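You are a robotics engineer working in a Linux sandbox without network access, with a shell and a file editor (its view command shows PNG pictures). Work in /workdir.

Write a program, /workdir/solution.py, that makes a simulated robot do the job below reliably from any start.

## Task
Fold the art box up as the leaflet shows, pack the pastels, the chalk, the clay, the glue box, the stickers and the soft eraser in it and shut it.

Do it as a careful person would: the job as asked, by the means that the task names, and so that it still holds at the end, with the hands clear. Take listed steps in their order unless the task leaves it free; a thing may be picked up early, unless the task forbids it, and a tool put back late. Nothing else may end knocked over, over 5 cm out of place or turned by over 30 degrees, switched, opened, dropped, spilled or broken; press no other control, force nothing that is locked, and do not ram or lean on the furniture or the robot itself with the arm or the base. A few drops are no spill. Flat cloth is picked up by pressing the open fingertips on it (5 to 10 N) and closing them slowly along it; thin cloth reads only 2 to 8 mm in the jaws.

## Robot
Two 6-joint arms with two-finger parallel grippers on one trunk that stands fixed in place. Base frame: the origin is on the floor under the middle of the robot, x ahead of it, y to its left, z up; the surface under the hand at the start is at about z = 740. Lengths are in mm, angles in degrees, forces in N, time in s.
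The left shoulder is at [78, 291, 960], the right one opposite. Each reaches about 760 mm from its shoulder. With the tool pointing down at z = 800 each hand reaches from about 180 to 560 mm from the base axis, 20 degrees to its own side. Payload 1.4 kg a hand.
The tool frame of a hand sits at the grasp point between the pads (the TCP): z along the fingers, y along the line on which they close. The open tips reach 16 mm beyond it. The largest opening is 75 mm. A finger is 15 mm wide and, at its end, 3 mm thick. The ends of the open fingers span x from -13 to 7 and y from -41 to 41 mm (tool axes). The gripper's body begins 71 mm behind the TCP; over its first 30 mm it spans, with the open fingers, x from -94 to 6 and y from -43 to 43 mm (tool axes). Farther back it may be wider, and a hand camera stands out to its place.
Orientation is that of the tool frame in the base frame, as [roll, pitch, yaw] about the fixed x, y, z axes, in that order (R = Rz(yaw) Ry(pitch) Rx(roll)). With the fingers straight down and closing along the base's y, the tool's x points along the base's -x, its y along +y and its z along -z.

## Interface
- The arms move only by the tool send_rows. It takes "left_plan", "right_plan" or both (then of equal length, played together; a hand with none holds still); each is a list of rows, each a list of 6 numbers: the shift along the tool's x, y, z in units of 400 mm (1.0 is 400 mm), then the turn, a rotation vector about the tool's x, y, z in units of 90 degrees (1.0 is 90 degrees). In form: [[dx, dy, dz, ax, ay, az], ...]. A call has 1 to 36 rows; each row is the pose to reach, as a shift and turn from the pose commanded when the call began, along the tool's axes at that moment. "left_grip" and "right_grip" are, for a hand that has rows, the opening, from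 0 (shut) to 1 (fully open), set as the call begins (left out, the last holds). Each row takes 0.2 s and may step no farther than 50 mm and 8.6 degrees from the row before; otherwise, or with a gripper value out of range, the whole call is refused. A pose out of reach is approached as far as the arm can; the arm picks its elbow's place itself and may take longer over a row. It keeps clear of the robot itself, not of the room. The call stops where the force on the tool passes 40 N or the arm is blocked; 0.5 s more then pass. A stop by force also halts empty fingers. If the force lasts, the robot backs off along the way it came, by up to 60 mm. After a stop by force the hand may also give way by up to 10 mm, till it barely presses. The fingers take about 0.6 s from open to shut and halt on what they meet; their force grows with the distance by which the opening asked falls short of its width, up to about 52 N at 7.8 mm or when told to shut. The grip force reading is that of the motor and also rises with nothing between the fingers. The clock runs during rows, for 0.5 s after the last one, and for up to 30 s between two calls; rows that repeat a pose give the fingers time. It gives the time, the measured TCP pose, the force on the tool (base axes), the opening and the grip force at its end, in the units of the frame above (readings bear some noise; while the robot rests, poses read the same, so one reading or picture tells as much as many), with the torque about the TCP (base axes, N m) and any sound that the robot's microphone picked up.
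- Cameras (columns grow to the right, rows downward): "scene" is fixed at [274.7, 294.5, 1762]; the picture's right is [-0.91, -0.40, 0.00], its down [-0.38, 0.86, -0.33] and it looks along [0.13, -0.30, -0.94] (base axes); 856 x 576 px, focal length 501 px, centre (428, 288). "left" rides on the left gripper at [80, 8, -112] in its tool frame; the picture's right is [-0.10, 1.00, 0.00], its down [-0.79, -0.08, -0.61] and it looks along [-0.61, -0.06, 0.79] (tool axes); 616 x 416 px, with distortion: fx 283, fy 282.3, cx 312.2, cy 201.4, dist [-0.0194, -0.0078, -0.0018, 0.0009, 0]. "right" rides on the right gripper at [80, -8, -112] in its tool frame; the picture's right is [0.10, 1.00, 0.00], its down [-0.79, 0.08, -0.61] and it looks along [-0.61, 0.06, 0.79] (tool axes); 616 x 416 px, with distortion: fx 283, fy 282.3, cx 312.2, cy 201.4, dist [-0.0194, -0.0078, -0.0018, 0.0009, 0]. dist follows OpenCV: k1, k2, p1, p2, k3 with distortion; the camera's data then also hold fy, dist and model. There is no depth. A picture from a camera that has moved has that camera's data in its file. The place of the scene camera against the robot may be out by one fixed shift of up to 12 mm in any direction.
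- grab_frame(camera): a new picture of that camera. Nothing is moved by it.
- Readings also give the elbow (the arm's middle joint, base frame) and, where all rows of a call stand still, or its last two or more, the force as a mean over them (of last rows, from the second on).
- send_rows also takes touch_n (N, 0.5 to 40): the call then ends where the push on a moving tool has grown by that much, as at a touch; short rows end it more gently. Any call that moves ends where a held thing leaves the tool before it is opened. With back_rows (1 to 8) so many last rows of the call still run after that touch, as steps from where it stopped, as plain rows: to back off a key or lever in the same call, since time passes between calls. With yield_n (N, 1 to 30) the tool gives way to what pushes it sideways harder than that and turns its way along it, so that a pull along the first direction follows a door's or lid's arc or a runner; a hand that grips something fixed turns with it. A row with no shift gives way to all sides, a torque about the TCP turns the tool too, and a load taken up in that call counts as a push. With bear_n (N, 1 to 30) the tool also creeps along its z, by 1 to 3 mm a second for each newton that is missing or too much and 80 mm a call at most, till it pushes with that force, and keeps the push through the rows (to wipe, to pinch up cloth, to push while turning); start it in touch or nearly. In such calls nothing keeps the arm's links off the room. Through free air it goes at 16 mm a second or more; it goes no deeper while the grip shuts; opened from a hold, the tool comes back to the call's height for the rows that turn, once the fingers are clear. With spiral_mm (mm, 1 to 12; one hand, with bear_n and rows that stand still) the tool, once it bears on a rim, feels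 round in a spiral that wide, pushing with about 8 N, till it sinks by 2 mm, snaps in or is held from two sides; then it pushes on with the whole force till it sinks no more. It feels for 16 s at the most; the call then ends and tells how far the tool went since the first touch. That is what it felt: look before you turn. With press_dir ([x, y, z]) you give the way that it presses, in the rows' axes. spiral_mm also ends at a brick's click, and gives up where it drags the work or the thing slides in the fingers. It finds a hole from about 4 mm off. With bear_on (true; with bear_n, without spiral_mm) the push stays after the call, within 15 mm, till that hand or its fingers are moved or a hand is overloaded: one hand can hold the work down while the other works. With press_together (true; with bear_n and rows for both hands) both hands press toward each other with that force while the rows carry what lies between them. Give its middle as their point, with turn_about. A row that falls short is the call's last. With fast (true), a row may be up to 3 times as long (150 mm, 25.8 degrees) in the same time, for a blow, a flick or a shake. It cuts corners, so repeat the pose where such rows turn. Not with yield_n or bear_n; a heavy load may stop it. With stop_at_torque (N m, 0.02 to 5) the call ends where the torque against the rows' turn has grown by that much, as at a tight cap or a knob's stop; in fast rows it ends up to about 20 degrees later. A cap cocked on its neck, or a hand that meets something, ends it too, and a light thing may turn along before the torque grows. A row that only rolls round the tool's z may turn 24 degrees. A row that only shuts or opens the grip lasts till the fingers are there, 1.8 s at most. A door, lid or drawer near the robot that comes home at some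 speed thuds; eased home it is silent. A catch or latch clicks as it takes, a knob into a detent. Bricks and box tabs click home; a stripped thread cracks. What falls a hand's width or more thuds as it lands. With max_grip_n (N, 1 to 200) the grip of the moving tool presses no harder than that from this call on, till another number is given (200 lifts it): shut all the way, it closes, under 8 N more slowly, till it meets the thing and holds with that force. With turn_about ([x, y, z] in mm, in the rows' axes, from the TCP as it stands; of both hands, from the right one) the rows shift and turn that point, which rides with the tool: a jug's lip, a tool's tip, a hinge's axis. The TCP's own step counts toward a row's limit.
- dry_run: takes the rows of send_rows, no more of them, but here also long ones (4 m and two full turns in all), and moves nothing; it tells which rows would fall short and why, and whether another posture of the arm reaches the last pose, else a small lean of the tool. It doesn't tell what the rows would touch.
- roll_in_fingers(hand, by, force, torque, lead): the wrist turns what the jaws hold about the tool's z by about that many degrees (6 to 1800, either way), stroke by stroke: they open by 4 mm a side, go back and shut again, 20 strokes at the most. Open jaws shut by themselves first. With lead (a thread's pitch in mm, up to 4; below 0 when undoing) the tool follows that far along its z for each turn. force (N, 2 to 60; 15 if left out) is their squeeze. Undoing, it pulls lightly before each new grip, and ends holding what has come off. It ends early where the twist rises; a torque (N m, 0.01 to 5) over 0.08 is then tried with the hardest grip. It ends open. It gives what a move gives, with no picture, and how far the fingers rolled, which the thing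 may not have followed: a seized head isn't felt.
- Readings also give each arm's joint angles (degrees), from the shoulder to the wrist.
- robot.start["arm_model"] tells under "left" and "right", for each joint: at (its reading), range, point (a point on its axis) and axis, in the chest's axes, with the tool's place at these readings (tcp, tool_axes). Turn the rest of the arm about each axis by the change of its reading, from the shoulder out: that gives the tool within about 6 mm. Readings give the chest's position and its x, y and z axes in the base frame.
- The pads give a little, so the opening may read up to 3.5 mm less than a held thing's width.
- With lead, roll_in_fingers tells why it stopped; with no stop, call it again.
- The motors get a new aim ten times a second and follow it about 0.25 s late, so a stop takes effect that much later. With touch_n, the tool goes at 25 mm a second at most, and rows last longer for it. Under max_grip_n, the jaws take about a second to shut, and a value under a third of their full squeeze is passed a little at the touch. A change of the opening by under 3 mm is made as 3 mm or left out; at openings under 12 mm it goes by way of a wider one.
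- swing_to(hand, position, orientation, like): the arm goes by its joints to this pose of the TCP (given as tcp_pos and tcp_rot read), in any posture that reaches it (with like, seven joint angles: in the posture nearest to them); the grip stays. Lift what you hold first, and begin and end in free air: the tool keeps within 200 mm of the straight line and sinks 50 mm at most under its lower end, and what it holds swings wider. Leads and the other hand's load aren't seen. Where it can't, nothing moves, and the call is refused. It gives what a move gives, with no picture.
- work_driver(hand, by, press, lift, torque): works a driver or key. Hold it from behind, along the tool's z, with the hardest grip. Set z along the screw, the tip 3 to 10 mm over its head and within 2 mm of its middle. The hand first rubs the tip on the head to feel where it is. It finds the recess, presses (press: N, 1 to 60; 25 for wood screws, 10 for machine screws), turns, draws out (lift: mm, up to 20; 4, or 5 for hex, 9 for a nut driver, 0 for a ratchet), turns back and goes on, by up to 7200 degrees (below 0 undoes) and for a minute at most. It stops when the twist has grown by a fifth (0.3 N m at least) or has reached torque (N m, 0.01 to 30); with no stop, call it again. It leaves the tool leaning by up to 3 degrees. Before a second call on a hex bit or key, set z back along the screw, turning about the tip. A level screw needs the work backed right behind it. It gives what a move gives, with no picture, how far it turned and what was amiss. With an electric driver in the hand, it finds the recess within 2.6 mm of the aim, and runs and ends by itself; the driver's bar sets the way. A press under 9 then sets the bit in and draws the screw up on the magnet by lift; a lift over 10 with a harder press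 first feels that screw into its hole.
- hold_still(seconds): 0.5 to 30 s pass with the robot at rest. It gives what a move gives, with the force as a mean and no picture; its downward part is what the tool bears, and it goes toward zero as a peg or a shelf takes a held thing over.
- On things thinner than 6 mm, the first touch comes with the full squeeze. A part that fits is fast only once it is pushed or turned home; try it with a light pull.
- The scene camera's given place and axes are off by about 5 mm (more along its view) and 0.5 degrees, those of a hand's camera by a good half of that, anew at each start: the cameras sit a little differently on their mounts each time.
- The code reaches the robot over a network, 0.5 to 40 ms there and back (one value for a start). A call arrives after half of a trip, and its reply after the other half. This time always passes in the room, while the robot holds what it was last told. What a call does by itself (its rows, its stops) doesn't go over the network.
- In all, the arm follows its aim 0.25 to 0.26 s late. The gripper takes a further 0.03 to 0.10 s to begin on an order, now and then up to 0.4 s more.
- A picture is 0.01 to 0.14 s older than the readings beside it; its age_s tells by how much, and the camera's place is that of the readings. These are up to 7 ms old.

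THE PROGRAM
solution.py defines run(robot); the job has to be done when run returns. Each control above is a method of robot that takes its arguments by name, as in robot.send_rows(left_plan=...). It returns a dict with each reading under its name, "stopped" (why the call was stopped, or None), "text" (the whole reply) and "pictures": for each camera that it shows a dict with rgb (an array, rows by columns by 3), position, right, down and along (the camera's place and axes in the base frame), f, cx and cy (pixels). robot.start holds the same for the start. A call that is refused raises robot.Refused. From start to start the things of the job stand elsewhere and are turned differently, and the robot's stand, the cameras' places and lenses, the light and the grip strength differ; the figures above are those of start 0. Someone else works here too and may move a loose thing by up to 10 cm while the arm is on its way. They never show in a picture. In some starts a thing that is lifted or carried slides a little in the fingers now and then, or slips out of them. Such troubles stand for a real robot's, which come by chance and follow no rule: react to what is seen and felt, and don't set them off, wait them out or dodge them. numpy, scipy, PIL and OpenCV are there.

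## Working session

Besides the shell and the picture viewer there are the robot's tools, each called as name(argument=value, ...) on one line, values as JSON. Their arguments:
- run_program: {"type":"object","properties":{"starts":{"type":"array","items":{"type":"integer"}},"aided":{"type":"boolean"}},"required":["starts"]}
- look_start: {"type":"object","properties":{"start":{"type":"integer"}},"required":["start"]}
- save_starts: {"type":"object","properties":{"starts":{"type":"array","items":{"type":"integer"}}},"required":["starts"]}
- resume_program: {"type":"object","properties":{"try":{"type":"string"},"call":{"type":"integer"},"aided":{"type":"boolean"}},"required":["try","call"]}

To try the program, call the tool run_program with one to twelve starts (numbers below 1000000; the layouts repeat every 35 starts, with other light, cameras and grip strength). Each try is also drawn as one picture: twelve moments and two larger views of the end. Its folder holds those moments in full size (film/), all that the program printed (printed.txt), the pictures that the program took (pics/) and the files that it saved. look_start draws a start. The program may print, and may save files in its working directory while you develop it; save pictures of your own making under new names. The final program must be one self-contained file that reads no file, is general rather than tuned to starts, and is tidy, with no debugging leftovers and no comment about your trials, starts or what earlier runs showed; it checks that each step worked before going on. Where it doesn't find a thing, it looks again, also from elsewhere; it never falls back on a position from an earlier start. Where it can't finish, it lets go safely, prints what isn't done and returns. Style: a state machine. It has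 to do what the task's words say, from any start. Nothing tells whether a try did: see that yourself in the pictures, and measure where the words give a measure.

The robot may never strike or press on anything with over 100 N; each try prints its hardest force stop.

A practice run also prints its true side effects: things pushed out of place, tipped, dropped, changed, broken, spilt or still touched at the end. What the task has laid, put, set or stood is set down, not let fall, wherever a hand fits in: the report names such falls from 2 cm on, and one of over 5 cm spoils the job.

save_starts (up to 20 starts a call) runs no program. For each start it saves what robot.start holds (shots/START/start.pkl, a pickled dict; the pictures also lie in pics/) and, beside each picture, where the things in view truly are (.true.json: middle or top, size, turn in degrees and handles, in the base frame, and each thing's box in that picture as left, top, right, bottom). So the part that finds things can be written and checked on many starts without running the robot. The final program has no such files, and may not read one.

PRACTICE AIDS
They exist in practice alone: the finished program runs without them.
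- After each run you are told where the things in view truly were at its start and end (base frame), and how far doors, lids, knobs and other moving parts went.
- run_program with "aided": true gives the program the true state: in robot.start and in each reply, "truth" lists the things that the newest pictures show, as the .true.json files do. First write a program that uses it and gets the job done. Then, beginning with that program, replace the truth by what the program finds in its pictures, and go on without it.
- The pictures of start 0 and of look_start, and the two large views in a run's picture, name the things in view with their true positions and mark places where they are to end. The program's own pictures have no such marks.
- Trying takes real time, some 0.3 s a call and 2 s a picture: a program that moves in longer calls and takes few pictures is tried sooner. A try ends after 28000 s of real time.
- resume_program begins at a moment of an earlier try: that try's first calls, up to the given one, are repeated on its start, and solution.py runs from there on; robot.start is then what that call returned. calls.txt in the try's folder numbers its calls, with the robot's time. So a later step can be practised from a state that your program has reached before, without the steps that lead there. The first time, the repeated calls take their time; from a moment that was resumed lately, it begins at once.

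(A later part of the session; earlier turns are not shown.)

```bash
cd /workdir; cat src/e_where.py src/f_body.py
```

```text
# ---------------------------------------------------------------- finding things on the table

CELL = 4
GRID = np.stack(np.meshgrid(np.arange(40, 900, CELL), np.arange(-820, 820, CELL), indexing='ij'), -1).astype(float)
Thing = namedtuple('Thing', 'size hue')
THINGS = {
    'pastels': Thing((92, 54, 17), (0.08, 0.8)),
    'glue box': Thing((72, 40, 20), (-0.85, 0.29)),
    'stickers': Thing((50, 50, 20), (-0.03, -0.74)),
    'chalk': Thing((85, 36, 21), (-0.62, 0.7)),
    'clay': Thing((75, 30, 18), (0.36, -0.36)),
    'soft eraser': Thing((60, 26, 16), (0.3, 0.45)),
}


class Block(namedtuple('Block', 'pose size')):
    """A solid with square corners."""

    def room(self, centres, radii):
        beyond = np.abs(app(inv(self.pose), centres)) - np.asarray(self.size) / 2
        return np.linalg.norm(np.maximum(beyond, 0), axis=-1) + np.minimum(beyond.max(-1), 0) - radii

    def corners(self):
        return app(self.pose, np.array(list(itertools.product((-0.5, 0.5), repeat=3))) * self.size)


def from_above(views, images, height=0):
    """For each cell of the table: the images' mean value there, and how many of the views see it."""
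    total = seen = 0
    for view, image in zip(views, images):
        points = np.dstack([GRID, np.full(GRID.shape[:2], TABLE + height)])
        pixels, steep = view.project(points), np.clip(-4 * unit(points - view.pose[:3, 3])[..., 2] - 0.6, 0, 1)
        total, seen = total + steep * sample(image * view.free, pixels), seen + steep * sample(view.free, pixels)
    return (total / (seen + 0.3)).astype(np.float32), seen


def footprint(box, margin=0):
    """The cells that lie under the box or within margin of it."""
    cells = np.zeros(GRID.shape[:2], np.uint8)
    for name in NAMES:
        corners = (box.corners(name)[:, :2] - GRID[0, 0]) / CELL
        cv2.fillConvexPoly(cells, np.round(corners[:, ::-1]).astype(np.int32), 1)
    return ndimage.distance_transform_edt(1 - cells) * CELL <= margin


def blank_guesses(views):
    """The places that look like card of the flat blank's shape amid wood, the likeliest first."""
    middle, half, boxes = np.array(GRID.shape[:2]) // 2, 100, []
    shape = Box(on_table(*GRID[tuple(middle)], 0))
    inner, outer = (footprint(shape, margin)[tuple(slice(k - half, k + half + 1) for k in middle)] for margin in (0, 30))
    kernel = (inner / inner.sum() - (outer ^ inner) / (outer ^ inner).sum()).astype(np.float32)
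    for names in (['scene'], ['left'], ['right'], ['scene', 'left', 'right']):
        some = [view for view in views if view.camera.name in names]
        evidence, guesses = from_above(some, [view.lit_card - view.wood for view in some])[0], []
        for yaw in range(-180, 180, 4):
            turned = cv2.warpAffine(kernel, cv2.getRotationMatrix2D((half, half), yaw, 1), kernel.shape)
            score = cv2.filter2D(evidence, -1, turned, borderType=cv2.BORDER_CONSTANT) * (GRID[..., 0] < 650)
            guesses.append((score.max(), *GRID.reshape(-1, 2)[score.argmax()], yaw))
        best = max(guesses)
        reverse = max(guess for guess in guesses if abs(wrap(guess[3] - best[3])) > 120)
        boxes += [Box(on_table(*guess[1:])) for guess in (best, reverse)]
    return sorted(boxes, key=lambda box: -sum(max(swivel(box, view, 10)[1], 0) for view in views))


def find_blank(views):
    """The flat blank, with the cameras calibrated on it; None if the pictures do not bear out any guess."""
    for box in blank_guesses(views)[:4]:
        for view in views:
            view.camera.mount = np.zeros(6)
            if view.camera.arm:
                view.camera.arm.offsets = np.zeros(6)
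        for doubt in (10, 6, 3):
            box, sighted = calibrate(box, views, doubt)
        if len(sighted) > 0.6 * len(views):
            return box
    return None


class Table:
    """The table's front edge, the walls round the table and what stands on it."""
    LEAN = 0.3  # how far the leaflet leans back for each mm of its height

    def __init__(self, views, blank, things):
        wood, seen = from_above(views, [view.wood for view in views])
        card = from_above(views, [view.card for view in views])[0]
        known = footprint(blank, 12)
        for block in things:
            known |= block.room(np.dstack([GRID, np.full(known.shape, block.pose[2, 3])]), 0) < 25
        votes = np.where(known, 0, (wood - 0.55) * np.minimum(seen, 2))
        self.pose = self.front_edge(votes, blank)
        x, y = np.moveaxis(app(inv(self.pose), np.dstack([GRID, 0 * seen]))[..., :2], -1, 0)
        bare = ndimage.binary_opening((wood * seen > 0.6) | (wood > 0.5) | known, np.ones((3, 3))) & (x > 0)
        parts = ndimage.label(bare)[0]
        bare = parts == np.bincount(parts[parts > 0]).argmax()
        self.walls = []
        for across, normal in ((x, (1, 0, 0)), (y, (0, 1, 0)), (-y, (0, -1, 0))):
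            end = np.percentile(across[bare], 99.9)
            beyond = (across > end + 10) & (across < end + 40) & (x > 0) & (seen > 0.5)
            if beyond.sum() > 100 and card[beyond].mean() > 0.6:
                self.walls.append((self.pose[:3, :3] @ normal, end + self.pose[:3, 3] @ self.pose[:3, :3] @ normal))
        clutter = ndimage.binary_opening(~bare & (x > 60) & (seen > 0.5), np.ones((9, 9)))
        self.clearance = (ndimage.distance_transform_edt(~clutter) * CELL).astype(np.float32)
        self.bare = bare

    @staticmethod
    def front_edge(votes, blank):
        """The frame on the line that best parts wood from what lies before it, with x into the table."""
        near = (np.linalg.norm(GRID - blank.floor[:2, 3], axis=-1) < 520) & (votes != 0)
        best = -np.inf, None
        for yaw in np.arange(-70, 70, 0.5):
            depth = (GRID[near] - blank.floor[:2, 3]) @ [cos(yaw), sin(yaw)]
            sums = np.histogram(depth, np.arange(-400, 1, 2), weights=votes[near])[0]
            score = sums[::-1].cumsum()[::-1] - sums.cumsum()
            if score.max() > best[0]:
                best = score.max(), pose([*blank.floor[:2, 3], TABLE], Rz(yaw)) @ pose([2 * score.argmax() - 399, 0, 0])
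        return best[1]

    def depth(self, points):
        """How far behind the front edge each point lies."""
        return (points[..., :2] - self.pose[:2, 3]) @ self.pose[:2, 0]

    def room(self, centres, radii):
        cells = np.clip(np.round((centres[..., :2] - GRID[0, 0]) / CELL).astype(int), 0, np.array(GRID.shape[:2]) - 1)
        room = self.clearance[cells[..., 0], cells[..., 1]] + self.LEAN * np.clip(centres[..., 2] - radii - TABLE, 0, 100)
        for normal, end in self.walls:
            room = np.minimum(room, end - centres @ normal)
        return room - radii


COMPASS = np.stack([cos(np.arange(0, 360, 15)), sin(np.arange(0, 360, 15))])


def coloured(view, name):
    """1 for the pixels that have a thing's own colour."""
    hue = np.float32(THINGS[name].hue)
    reach = min(0.55 * np.linalg.norm(hue), 0.55 * np.linalg.norm(hue - CARD_HUE) + 0.05, 0.4)
    return (view.like(hue, reach) > 0).astype(np.float32) * view.free


def silhouette(view, mask, point):
    """How far the patch of colour round a point reaches in each direction, and where it is not cut off."""
    scale = view.focal[0] / np.linalg.norm(point - view.pose[:3, 3])
    size = int(6 * scale) // 2 * 2 + 3
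    patches = cv2.morphologyEx(cv2.morphologyEx(mask, cv2.MORPH_CLOSE, np.ones((size, size))), cv2.MORPH_OPEN, np.ones((3, 3)))
    count, labels, stats, middles = cv2.connectedComponentsWithStats(patches.astype(np.uint8))
    areas = stats[1:, 4] / scale ** 2 * (np.linalg.norm(middles[1:] - view.project(point), axis=1) < 45 * scale)
    if count < 2 or not 500 < areas.max() < 9000:
        return None
    pixels = np.argwhere(labels == areas.argmax() + 1)[:, ::-1]
    reaches = pixels @ COMPASS
    cut = cv2.erode(view.free, np.ones((7, 7)))[pixels[:, 1], pixels[:, 0]] < 0.5
    whole = reaches[cut].max(0, initial=-np.inf) < reaches.max(0) - 10 * scale
    return view, reaches.max(0), whole, scale


def find_thing(name, views, where=True, level=0):
    """A thing that lies at a level over the table, in one of the cells where; None if it is not seen clearly."""
    size, masks = THINGS[name].size, [coloured(view, name) for view in views]
    share = from_above(views, masks, level + size[2] / 2)[0]
    score = (cv2.GaussianBlur(share, (0, 0), 12 / CELL) - cv2.GaussianBlur(share, (0, 0), 45 / CELL)
             - 3 * cv2.dilate(np.maximum(cv2.blur(share, (30, 30)) - 0.45, 0), np.ones((41, 41)))) * where
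    point = np.r_[GRID.reshape(-1, 2)[score.argmax()], TABLE + level + size[2] / 2]
    shapes = [shape for view, mask in zip(views, masks) if (shape := silhouette(view, mask, point)) and shape[2].sum() > 6]
    if score.max() < 0.12 or max((whole.sum() for _, _, whole, _ in shapes), default=0) < 15:
        return None

    def lying(x, size):
        return Block(pose([*x[:2], TABLE + level + size[2] / 2], Rz(x[2])), size)

    def misses(x, size):
        corners = lying(x, size).corners()
        gaps = [((view.project(corners) @ COMPASS).max(0) - reach, whole, scale) for view, reach, whole, scale in shapes]
        return np.concatenate([np.where(whole, gap, np.minimum(gap, 0)) / (0.5 + scale) for gap, whole, scale in gaps])

    best = np.inf, None
    for order, doubt in (((0, 1, 2), 1), ((0, 2, 1), 2), ((1, 2, 0), 2)):
        faces = tuple(size[k] for k in order)
        yaw = min(range(0, 180, 15), key=lambda yaw: np.abs(misses([*point[:2], yaw], faces)).sum())
        fit = optimize.least_squares(misses, [*point[:2], yaw], loss='soft_l1', args=(faces,), max_nfev=25)
        if doubt * np.abs(fit.fun).mean() < best[0]:
            best = doubt * np.abs(fit.fun).mean(), lying(fit.x, faces)
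    return best[1] if best[0] < 3.5 else None


# ---------------------------------------------------------------- moving the arms

class Trouble(Exception):
    """A step cannot be done as things stand."""


class Step(namedtuple('Step', 'pose force point', defaults=((0, 0, 0), TIP))):
    """A pose of the tool, and the force with which a point of the tool is to push there."""

    def moved(self, T):
        return Step(T @ self.pose, T[:3, :3] @ np.asarray(self.force, float), self.point)


def steps(path, T=np.eye(4)):
    """A pose, a step or a list of them as a list of steps, moved by T."""
    path = path if isinstance(path, list) else [path]
    return [(step if isinstance(step, Step) else Step(step)).moved(T) for step in path]


class Arm:
    """An arm's readings, and what its joints' readings are off by."""

    def __init__(self, side):
        self.side, self.kin = side, Kinematics(side)
        self.offsets, self.camera = np.zeros(6), Camera(side, self)
        self.command = self.goal = None
        self.load = None  # the pose in the tool frame and the size of what it carries

    def read(self, reply):
        self.q = np.array(reply[self.side + '_joint angles'], float)[JOINTS]
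        turn = Rotation.from_euler('xyz', reply[self.side + '_tcp_rot'], degrees=True).as_matrix()
        self.reported = pose(reply[self.side + '_tcp_pos'], turn)
        self.force = np.array(reply.get(self.side + '_mean force', reply[self.side + '_wrist_force']), float)
        self.opening = reply[self.side + '_grip_width']
        if self.command is None:
            self.command = self.goal = self.reported

    @property
    def pose(self):
        """Where the tool really is."""
        return self.kin.forward(self.q + self.offsets) @ inv(self.kin.forward(self.q)) @ self.reported

    def solve(self, poses):
        """The postures for these poses and how far they are from the joints' limits."""
        q, slack = self.kin.inverse(poses)
        read = q - self.offsets
        return q, np.minimum(slack, np.minimum(read - LIMITS[:, 0], LIMITS[:, 1] - read).min(-1))

    def command_for(self, step):
        """The pose to command: beyond the step's by as much as the soft joints give under its force."""
        q, slack = self.solve(step.pose)
        if slack < -2:
            raise Trouble(f'a pose is out of reach of the {self.side} arm')
        T, points, axes = self.kin.chain(q)
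        torques = np.cross(axes, (app(T, step.point) - points) / 1000) @ np.asarray(step.force, float)
        return self.kin.forward(q - self.offsets + np.degrees(torques / STIFFNESS))


class Body:
    """Both arms, and what they have to keep clear of."""

    def __init__(self, robot):
        self.robot = robot
        self.left, self.right = Arm('left'), Arm('right')
        self.scene = Camera('scene')
        self.box, self.blocks, self.heard = None, {}, ''
        self.note(robot.start)

    def note(self, reply):
        for arm in (self.left, self.right):
            arm.read(reply)
        self.heard += ' '.join(line for line in reply.get('text', '').split('\n') if line.startswith('heard'))
        return reply

    def other(self, arm):
        return self.right if arm is self.left else self.left

    def see(self, camera):
        balls = [arm.kin.balls(arm.q + arm.offsets, arm.opening) for arm in (self.left, self.right)]
        picture = self.robot.grab_frame(camera=camera.name)['pictures'][camera.name]
        return View(camera, picture, [np.concatenate(part) for part in zip(*balls)])

    def anchor(self, arm):
        """Commands the pose that is read, so that rows count from a known pose. The hand must be in free air."""
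        arm.command = arm.reported
        turn = Rotation.from_matrix(arm.command[:3, :3]).as_euler('xyz', degrees=True)
        self.note(self.robot.swing_to(hand=arm.side, position=arm.command[:3, 3].tolist(), orientation=turn.tolist()))

    def room(self, arm, q, opening, box=None, other=None, touching=False, skip=()):
        """The least room round the arm in each posture; with touching, the fingers may meet the box and the table."""
        centres, radii = arm.kin.balls(q, opening)
        if arm.load is not None:
            T = arm.kin.forward(q) @ arm.load.pose
            length, width, height = arm.load.size
            spots = np.array([(x * (length - height) / 2, y * (width - height) / 2, 0)
                              for x in (-1, -0.33, 0.33, 1) for y in (-1, 1)])
            held = spots @ np.swapaxes(T[..., :3, :3], -1, -2) + T[..., None, :3, 3]
            centres, radii = np.concatenate([centres, held], -2), np.r_[radii, np.full(len(spots), height * 0.6)]
        partner = self.other(arm)
        others, other_radii = partner.kin.balls(partner.q + partner.offsets if other is None else other, partner.opening)
        squares = (centres ** 2).sum(-1)[..., None] + (others ** 2).sum(-1) - 2 * centres @ others.T
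        room = (np.sqrt(np.maximum(squares, 0)) - other_radii).min(-1) - radii - 8
        room = np.minimum(room, Block(pose(TRUNK.mean(0)), TRUNK[1] - TRUNK[0]).room(centres, radii))
        for name, block in self.blocks.items():
            if name not in skip:
                room = np.minimum(room, block.room(centres, radii))
        first = FINGER_BALLS if touching else 0
        centres, radii = centres[..., first:, :], radii[first:]
        rest = centres[..., 2] - radii - TABLE
        if (box or self.box) is not None:
            rest = np.minimum(rest, (box or self.box).room(centres, radii, skip))
        return np.minimum(room.min(-1), rest.min(-1))

    def margin(self, arm, poses, opening, box=None, other=None, touching=True, skip=()):
        """For each pose the least of the joints' slack and the room round the arm; below 0 it will not do."""
        q, margin = arm.solve(np.asarray(poses))
        reached = margin > 0
        if reached.any():
            room = self.room(arm, q[reached], opening, box, other, touching, skip)
            margin[reached] = np.minimum(margin[reached], room)
        return margin

    def route(self, arm, goal, opening):
        """Postures that lead to the goal through free air, and by how much they keep clear."""
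        first = arm.kin.inverse(arm.command)[0] + arm.offsets
        last, slack = arm.solve(goal)
        if slack < -2:
            raise Trouble(f'a pose is out of reach of the {arm.side} arm')
        levers = np.array([8, 8, 6, 4, 3.5, 2.5])  # about how many mm the hand moves for a degree of each joint
        ends = self.room(arm, np.array([first, last]), opening)
        random = np.random.default_rng(0)

        def raised(q, height, back=0):
            lifted, slack = arm.solve(up(arm.kin.forward(q) @ pose([0, 0, -back]), height))
            return lifted if slack > 0 else q

        best = None
        for attempt in range(120):
            if attempt < 3:
                stops = [first, raised(first, 55 * attempt), raised(last, 55 * attempt), last]
            else:
                middle = (first + last) / 2 + random.normal([-8, -10, 0, 0, 0, 0], [18, 14, 18, 20, 20, 20])
                stops = [first, raised(first, *random.uniform(0, 80, 2)), np.clip(middle, *(LIMITS + [5, -5]).T),
                         raised(last, *random.uniform(0, 80, 2)), last]
            way = np.vstack([np.linspace(a, b, int(np.linalg.norm((a - b) * levers) / 25) + 2)[1:]
                             for a, b in zip(stops, stops[1:]) if b is last or np.abs(a - b).max() > 0.01])
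            wanted = np.minimum(ends[0] + 0.1 * np.linalg.norm((way - first) * levers, axis=1),
                                ends[1] + 0.1 * np.linalg.norm((way - last) * levers, axis=1))
            spare = (self.room(arm, way, opening) - np.minimum(wanted - 3, 20)).min()
            if best is None or spare > best[1]:
                best = way, spare
            if spare >= 0:
                break
        return best

    def travel(self, arm, goal, opening=None):
        """Goes to a pose through free air."""
        way, spare = self.route(arm, goal, max(arm.opening, opening or 0))
        if spare < -22:
            raise Trouble(f'there is no free way for the {arm.side} arm')
        arm.goal = goal
        commands = list(arm.kin.forward(way[(len(way) - 1) % 2::2] - arm.offsets))
        self.play({arm: commands}, {} if opening is None else {arm: opening}, stride=49, turn=8.4)

    def go(self, paths, openings=(), **options):
        """Moves one arm or both along straight lines through their steps."""
        paths = {arm: steps(path) for arm, path in paths.items()}
        commands = {arm: [arm.command_for(step) for step in path] for arm, path in paths.items()}
        for arm, path in paths.items():
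            arm.goal = path[-1].pose
        self.play(commands, dict(openings), **options)

    def grip(self, arm, opening, wait=3, **options):
        self.play({arm: [arm.command]}, {arm: opening}, wait=wait, **options)

    def play(self, commands, openings, stride=25, turn=8, wait=0, **options):
        """Sends the commanded poses as rows; wait rows more repeat the last."""
        rows = {arm: [arm.command] for arm in commands}
        for k in range(max(map(len, commands.values()))):
            legs = {arm: (rows[arm][-1], path[min(k, len(path) - 1)]) for arm, path in commands.items()}
            count = max(1, math.ceil(max((gap(*leg) / [stride, turn]).max() for leg in legs.values())))
            for arm, leg in legs.items():
                rows[arm] += [blend(*leg, (i + 1) / count) for i in range(count)]
        rows = {arm: path + path[-1:] * wait for arm, path in rows.items()}
        for begin in range(0, len(rows[next(iter(rows))]) - 1, 36):
            call = dict(options)
            for arm, path in rows.items():
                shifts = [inv(path[begin]) @ row for row in path[begin + 1:begin + 37]]
                call[arm.side + '_plan'] = [np.r_[T[:3, 3] / 400, logr(T[:3, :3]) / (np.pi / 2)].tolist() for T in shifts]
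                if arm in openings:
                    call[arm.side + '_grip'] = float(np.clip(openings[arm] / 75, 0, 1))
            stopped = self.note(self.robot.send_rows(**call))['stopped']
            for arm, path in rows.items():
                part = path[begin:begin + 37]
                arm.command = part[-1]
                if stopped:
                    passed = [blend(a, b, f) for a, b in zip(part, part[1:]) for f in np.linspace(0, 1, 11)]
                    arm.command = min(passed, key=lambda T: gap(T, arm.reported) @ [1, 2])
            if stopped:
                raise Trouble(f'the arm was stopped: {stopped}')
```

```bash
cd /workdir; cat src/h_moves.py src/i_survey.py
```

```text
# ---------------------------------------------------------------- the hands' paths, in the box's frame

def placed(box):
    """The same box in its own frame."""
    return box.but(np.eye(4))


def press_path(x, y, lean, force):
    """The fingertips come down on the card and hold it on the table."""
    T = tip_at([x, y, CARD / 2], aim([*lean, -1], [0, 1, 0]))
    return [Step(up(T, 70)), Step(up(T, 8)), Step(T), Step(T, (0, 0, -force))]


HOOK_OPENING = 40
# lift of the card, lean, roll and heading of the hand, push along the card and across it, advance under the card
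HOOK_SIDE = ((4, 8, -4, 8, 4.5, 0.5, 0), (4, 8, 25, 8, 4.5, 0.5, 0), (7, 18, 25, -3, 4.5, 0.7, 0),
             (15, 22, 25, -3, 4, 1, 3), (22, 35, 28, 0, 2, 1.5, 10), (25, 42, 28, 0, 0, 1.5, 28))
HOOK_FRONT = ((7, 8, -4, 8, 7, 1.5, 0), (7, 8, 25, 8, 7, 1.5, 0), (11, 18, 25, -3, 7, 2, 0), (22, 25, 20, -3, 5, 3, 5),
              (40, 30, 10, 0, 2, 3, 14), (65, 20, 0, 0, 0, 3, 18), (92, 0, 0, 0, 0, 3, 20))


def hook_path(edge, reach, stages, hand):
    """One fingertip comes down beside an edge that lies on the table, bears on it, lifts it and slips under it.

    The frame edge lies on the table with x into the card, which turns about a crease that is reach away.
    """
    corner = (-7.3, hand * HOOK_OPENING / 2, TIP[2])

    def at(lift, lean, roll, heading, push, across, advance, height=0):
        R = Rz(-heading * hand) @ Ry(-lean) @ Rx(roll * hand) @ aim(DOWN, [0, -hand, 0])
        radius = reach - advance
        T = tip_at([reach - radius * cos(lift), 0, radius * sin(lift) + height], R, corner)
        return Step(T, Ry(lift) @ [push, 0, across], corner).moved(edge)

    flat = (0, 8, -4, 8)
    return [at(*flat, 0, 0, -10, 70), at(*flat, 0, 0, -8, 10), at(*flat, 0, 0, -8), at(*flat, 0, -3, -8),
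            at(*flat, 0, -3, 0), at(*flat, stages[0][4], -3, 0)] + [at(*stage) for stage in stages]


def side_hook_path(along):
    return hook_path(pose([-154.3, along, -CARD / 2]), 255.8, HOOK_SIDE, 1)


def front_hook_path():
    return hook_path(pose([0, -196.6, -CARD / 2], Rz(90)), 110, HOOK_FRONT, -1)


def side_push_paths(box, side):
    """One finger raises a side by its edge, then pushes it far over so that it springs back upright."""
    box, out = placed(box), 1 if side == 'far' else -1
    start, opening = box.angles[side], 40

    def turned(angle):
        return (box.but(**{side: angle})[side] @ pinch(0, 0, -28 * out, -out))[:3, :3]

    finger = opening / 2 * np.sign(turned(90)[0, 1] * out)

    def by_edge(angle, turn, height, clear=0, force=0):
        R, edge = turned(turn), app(box.but(**{side: angle})[side], [52.8, -20 * out, 0])
        point = (-3, finger, TIP[2] + (edge[2] + CARD / 2 - height) / R[2, 2])
        return Step(tip_at(edge + [clear * out, 0, 0], R, point), (-force * sin(turn) * out, 0, force * cos(turn)), point)

    def by_face(angle, force=0, u=42, n=-CARD / 2):
        face, point = box.but(**{side: angle})[side], (5, finger, TIP[2])
        return Step(tip_at(app(face, [u, -15 * out, n]), turned(90), point), face[:3, 2] * force, point)

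    if start < 40:
        begin = by_edge(start, 80, 6, 10)
        way = [Step(up(begin.pose, 70)), begin, by_edge(start, 80, 5, 0, 2), by_edge(35, 80, 10, 0, 6),
               by_edge(50, 80, 17, 0, 8), by_edge(70, 85, 24, 0, 7), by_edge(88, 90, 32, 0, 6), by_face(100, 6, 34),
               by_face(112, 6, 34), by_face(95, 2, 34), by_edge(75, 90, 34), by_edge(58, 90, 34, 6)]
        start = 58
    else:
        begin = by_edge(start, 90, 34, 12)
        way = [Step(up(begin.pose, 45)), begin]
    way += [by_edge(min(start, 80), 90, 36), by_edge(80, 90, 42, 0, 1.5)]
    way += [by_face(*stage) for stage in ((92, 2.5), (105, 4), (120, 5.5), (135, 6.5), (145, 11), (155, 17), (165, 21))]
    back = [by_face(*stage) for stage in ((150, 8), (135, 3), (120, 2), (105, 1), (92, 0))]
    return way, back + [by_face(84, n=-5), Step(up(by_face(84, n=-8).pose, 45))]


FRONT_GRIP = aim(DOWN, [-1, 0, 0])


def roll_paths(box):
    """The inner finger rolls the inner wall over the ears; each path comes with the opening of the jaws."""
    box = placed(box)

    def at(front, roll, lean, opening, force=0, u=40, shift=(0, 0, 0)):
        wall, point = box.but(front=front, top=roll / 2, inner=roll / 2)['inner'], (-3, opening / 2 + 1.5, TIP[2])
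        return Step(tip_at(app(wall, [u, 0, -3]) + shift, Rx(lean) @ FRONT_GRIP, point), wall[:3, 2] * force, point)

    start = box.angles['front']
    way = [at(start, 0, 30, 60, shift=(0, -32, 40)), at(start, 0, 30, 60, shift=(0, -30, -4)), at(start, 0, 30, 60)]
    way += [at(front, 0, 30, 60, force) for front, force in ((60, 1.5), (75, 2), (90, 3)) if front > start]
    way += [at(90, roll, lean, 60, 7) for roll, lean in ((15, 30), (30, 28), (45, 26), (60, 22), (75, 18), (90, 14), (105, 8))]
    return [(way, 60)] + [([at(90, roll, lean, w, 7)], w) for roll, lean, w in ((120, 0, 56), (135, -8, 50), (150, -14, 42))]


def clamp_step(depth, lean=0, force=0, y=-83.2):
    """The jaws that deep over the doubled front wall, leaning about its top."""
    point = (0, 0, TIP[2] - depth)
    return Step(tip_at([0, y, 53], Rx(lean) @ FRONT_GRIP, point), (0, 0, -force), point)


FOLD_OPENING, FOLD_ENTRY = 44, 45
FLAP_GRIPS = [pinch(32, v, slant, camera) for v, slant in ((-50, -40), (0, -20), (0, 0), (0, 20), (50, 40)) for camera in (1, -1)]


def course(box, farthest, rest, floor=None):
    """The states of the box on its way to the farthest angles, and on to those at which it is let go."""
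    def toward(first, angles, part):
        return first.but(**{name: first.angles[name] * (1 - part) + angle * part for name, angle in angles.items()})

    states = [toward(box, farthest, part) for part in np.linspace(0, 1, 13)]
    if floor is not None:
        states = [state.but(blend(box.floor, floor, min(k / 6, 1))) for k, state in enumerate(states)]
    return states + [toward(states[-1], rest, part) for part in np.linspace(0, 1, 6)[1:]]


def tilted(floor, angle):
    """The floor, turned up about its front edge."""
    return floor @ about([0, -88, -CARD / 2], Rx(angle))


Way = namedtuple('Way', 'worth states path openings')  # the box's state and the jaws' opening at each step of a path


def fold_way(panel, grip, worth, states):
    """The hand slips over a panel and follows it through the states."""
    path, clear = [box[panel] @ grip for box in states], pose([0, 0, -FOLD_ENTRY])
    return Way(worth, states[:1] + states + states[-1:], steps([path[0] @ clear] + path + [path[-1] @ clear]),
               [FOLD_OPENING] * 2 + [3] * (len(states) - 1) + [25])


SWEEP_OPENING = 62


def sweep_way(box, ear, lean, camera):
    """One finger sweeps an ear round into the box, and the jaws press it flat on its side wall."""
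    box = placed(box)
    side, end = np.sign(box[ear][:2, 3])
    R = aim([0, -sin(lean) * end, -cos(lean)], [0, camera * end, 0])
    finger = np.sign(-side * R[0, 1])
    point = (-7, finger * (SWEEP_OPENING / 2 + 5), TIP[2] - 18)
    angles = [box.angles[ear]] * 2 + list(np.linspace(box.angles[ear], 135, 9))
    states, path = [box.but(**{ear: angle}) for angle in angles + [178, 90]], []
    for state, clear in zip(states, [24, 24] + [11] * 9):
        spot = app(state[ear], [35, 0, -clear])
        push = 0.5 + max(state.angles[ear], 0) / 150 if clear < 20 else 0
        path.append(Step(tip_at([*spot[:2], 46], R, point), state[ear][:3, 2] * push, point))
    shut = tip_at([side * 100, end * 47, 28], R)
    path = [Step(up(path[0].pose, 55))] + path[1:] + [Step(shut), Step(up(shut, 60))]
    return Way(lean * camera / 30, states, path, [SWEEP_OPENING] * 11 + [5, 40])


# ---------------------------------------------------------------- looking round

def hand_down(heading=0, pitch=0, roll=0):
    """Fingers down with the camera looking along heading; pitch tips them ahead and roll to the left."""
    return Rz(heading) @ Ry(-pitch) @ Rx(roll) @ FRONT_GRIP


class Lookout(Body):
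    """Finds the box, the things and the table, and keeps track of them."""
    table = None

    def rest(self, arm):
        """Takes an arm out of the way, to its own side."""
        self.travel(arm, pose([330, -300 * arm.kin.sign, 960], FRONT_GRIP))

    def look_round(self):
        """Pictures of the whole table, from both hands and from the scene camera."""
        views = []
        for x, y, heading, pitch in ((340, 310, 40, 5), (350, 300, -5, 15), (330, 230, -55, 5), (320, 310, -10, -15)):
            for arm in (self.left, self.right):
                side = -arm.kin.sign
                self.travel(arm, pose([x, y * side, 965], hand_down(heading * side, pitch)), 75)
            views += [self.see(self.left.camera), self.see(self.right.camera)]
            views += [self.see(self.scene)] if heading != -5 else []
        return views

    def look_at_blank(self, arm, count=8):
        """Pictures of the blank's corners from postures that differ as much as they can."""
        random = np.random.default_rng(0)
        corners = [app(self.box.floor, [x, y, 0]) for x in (-110, 110) for y in (-120, 120)]
        poses = np.array([tip_at(corners[k % 4], hand_down(*random.uniform([-120, -35, -35], [120, 35, 35])),
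                                 (-20, 0, random.uniform(130, 220))) for k in range(600)])
        poses = poses[self.margin(arm, poses, 75, touching=False) > 15]
        postures, chosen = arm.solve(poses)[0], []
        spacing = np.linalg.norm(postures - postures.mean(0), axis=1)
        for _ in range(min(count, len(poses))):
            chosen.append(spacing.argmax())
            spacing = np.linalg.norm(postures[:, None] - postures[chosen], axis=-1).min(1)
        views = []
        while chosen:
            chosen.sort(key=lambda k: -np.linalg.norm(postures[k] - arm.q))
            self.travel(arm, poses[chosen.pop()])
            views.append(self.see(arm.camera))
        self.rest(arm)
        return views

    def survey(self):
        for arm in (self.left, self.right):
            self.anchor(arm)
        views = self.look_round()
        self.record(views)
        self.box = find_blank(views)
        if self.box is None:
            raise Trouble('the flat box is not to be seen')
        self.blocks['table'] = self.table = Table(views, self.box, [])
        views += self.look_at_blank(self.right) + self.look_at_blank(self.left)
        self.record(views)
        return 'hook_side'
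```

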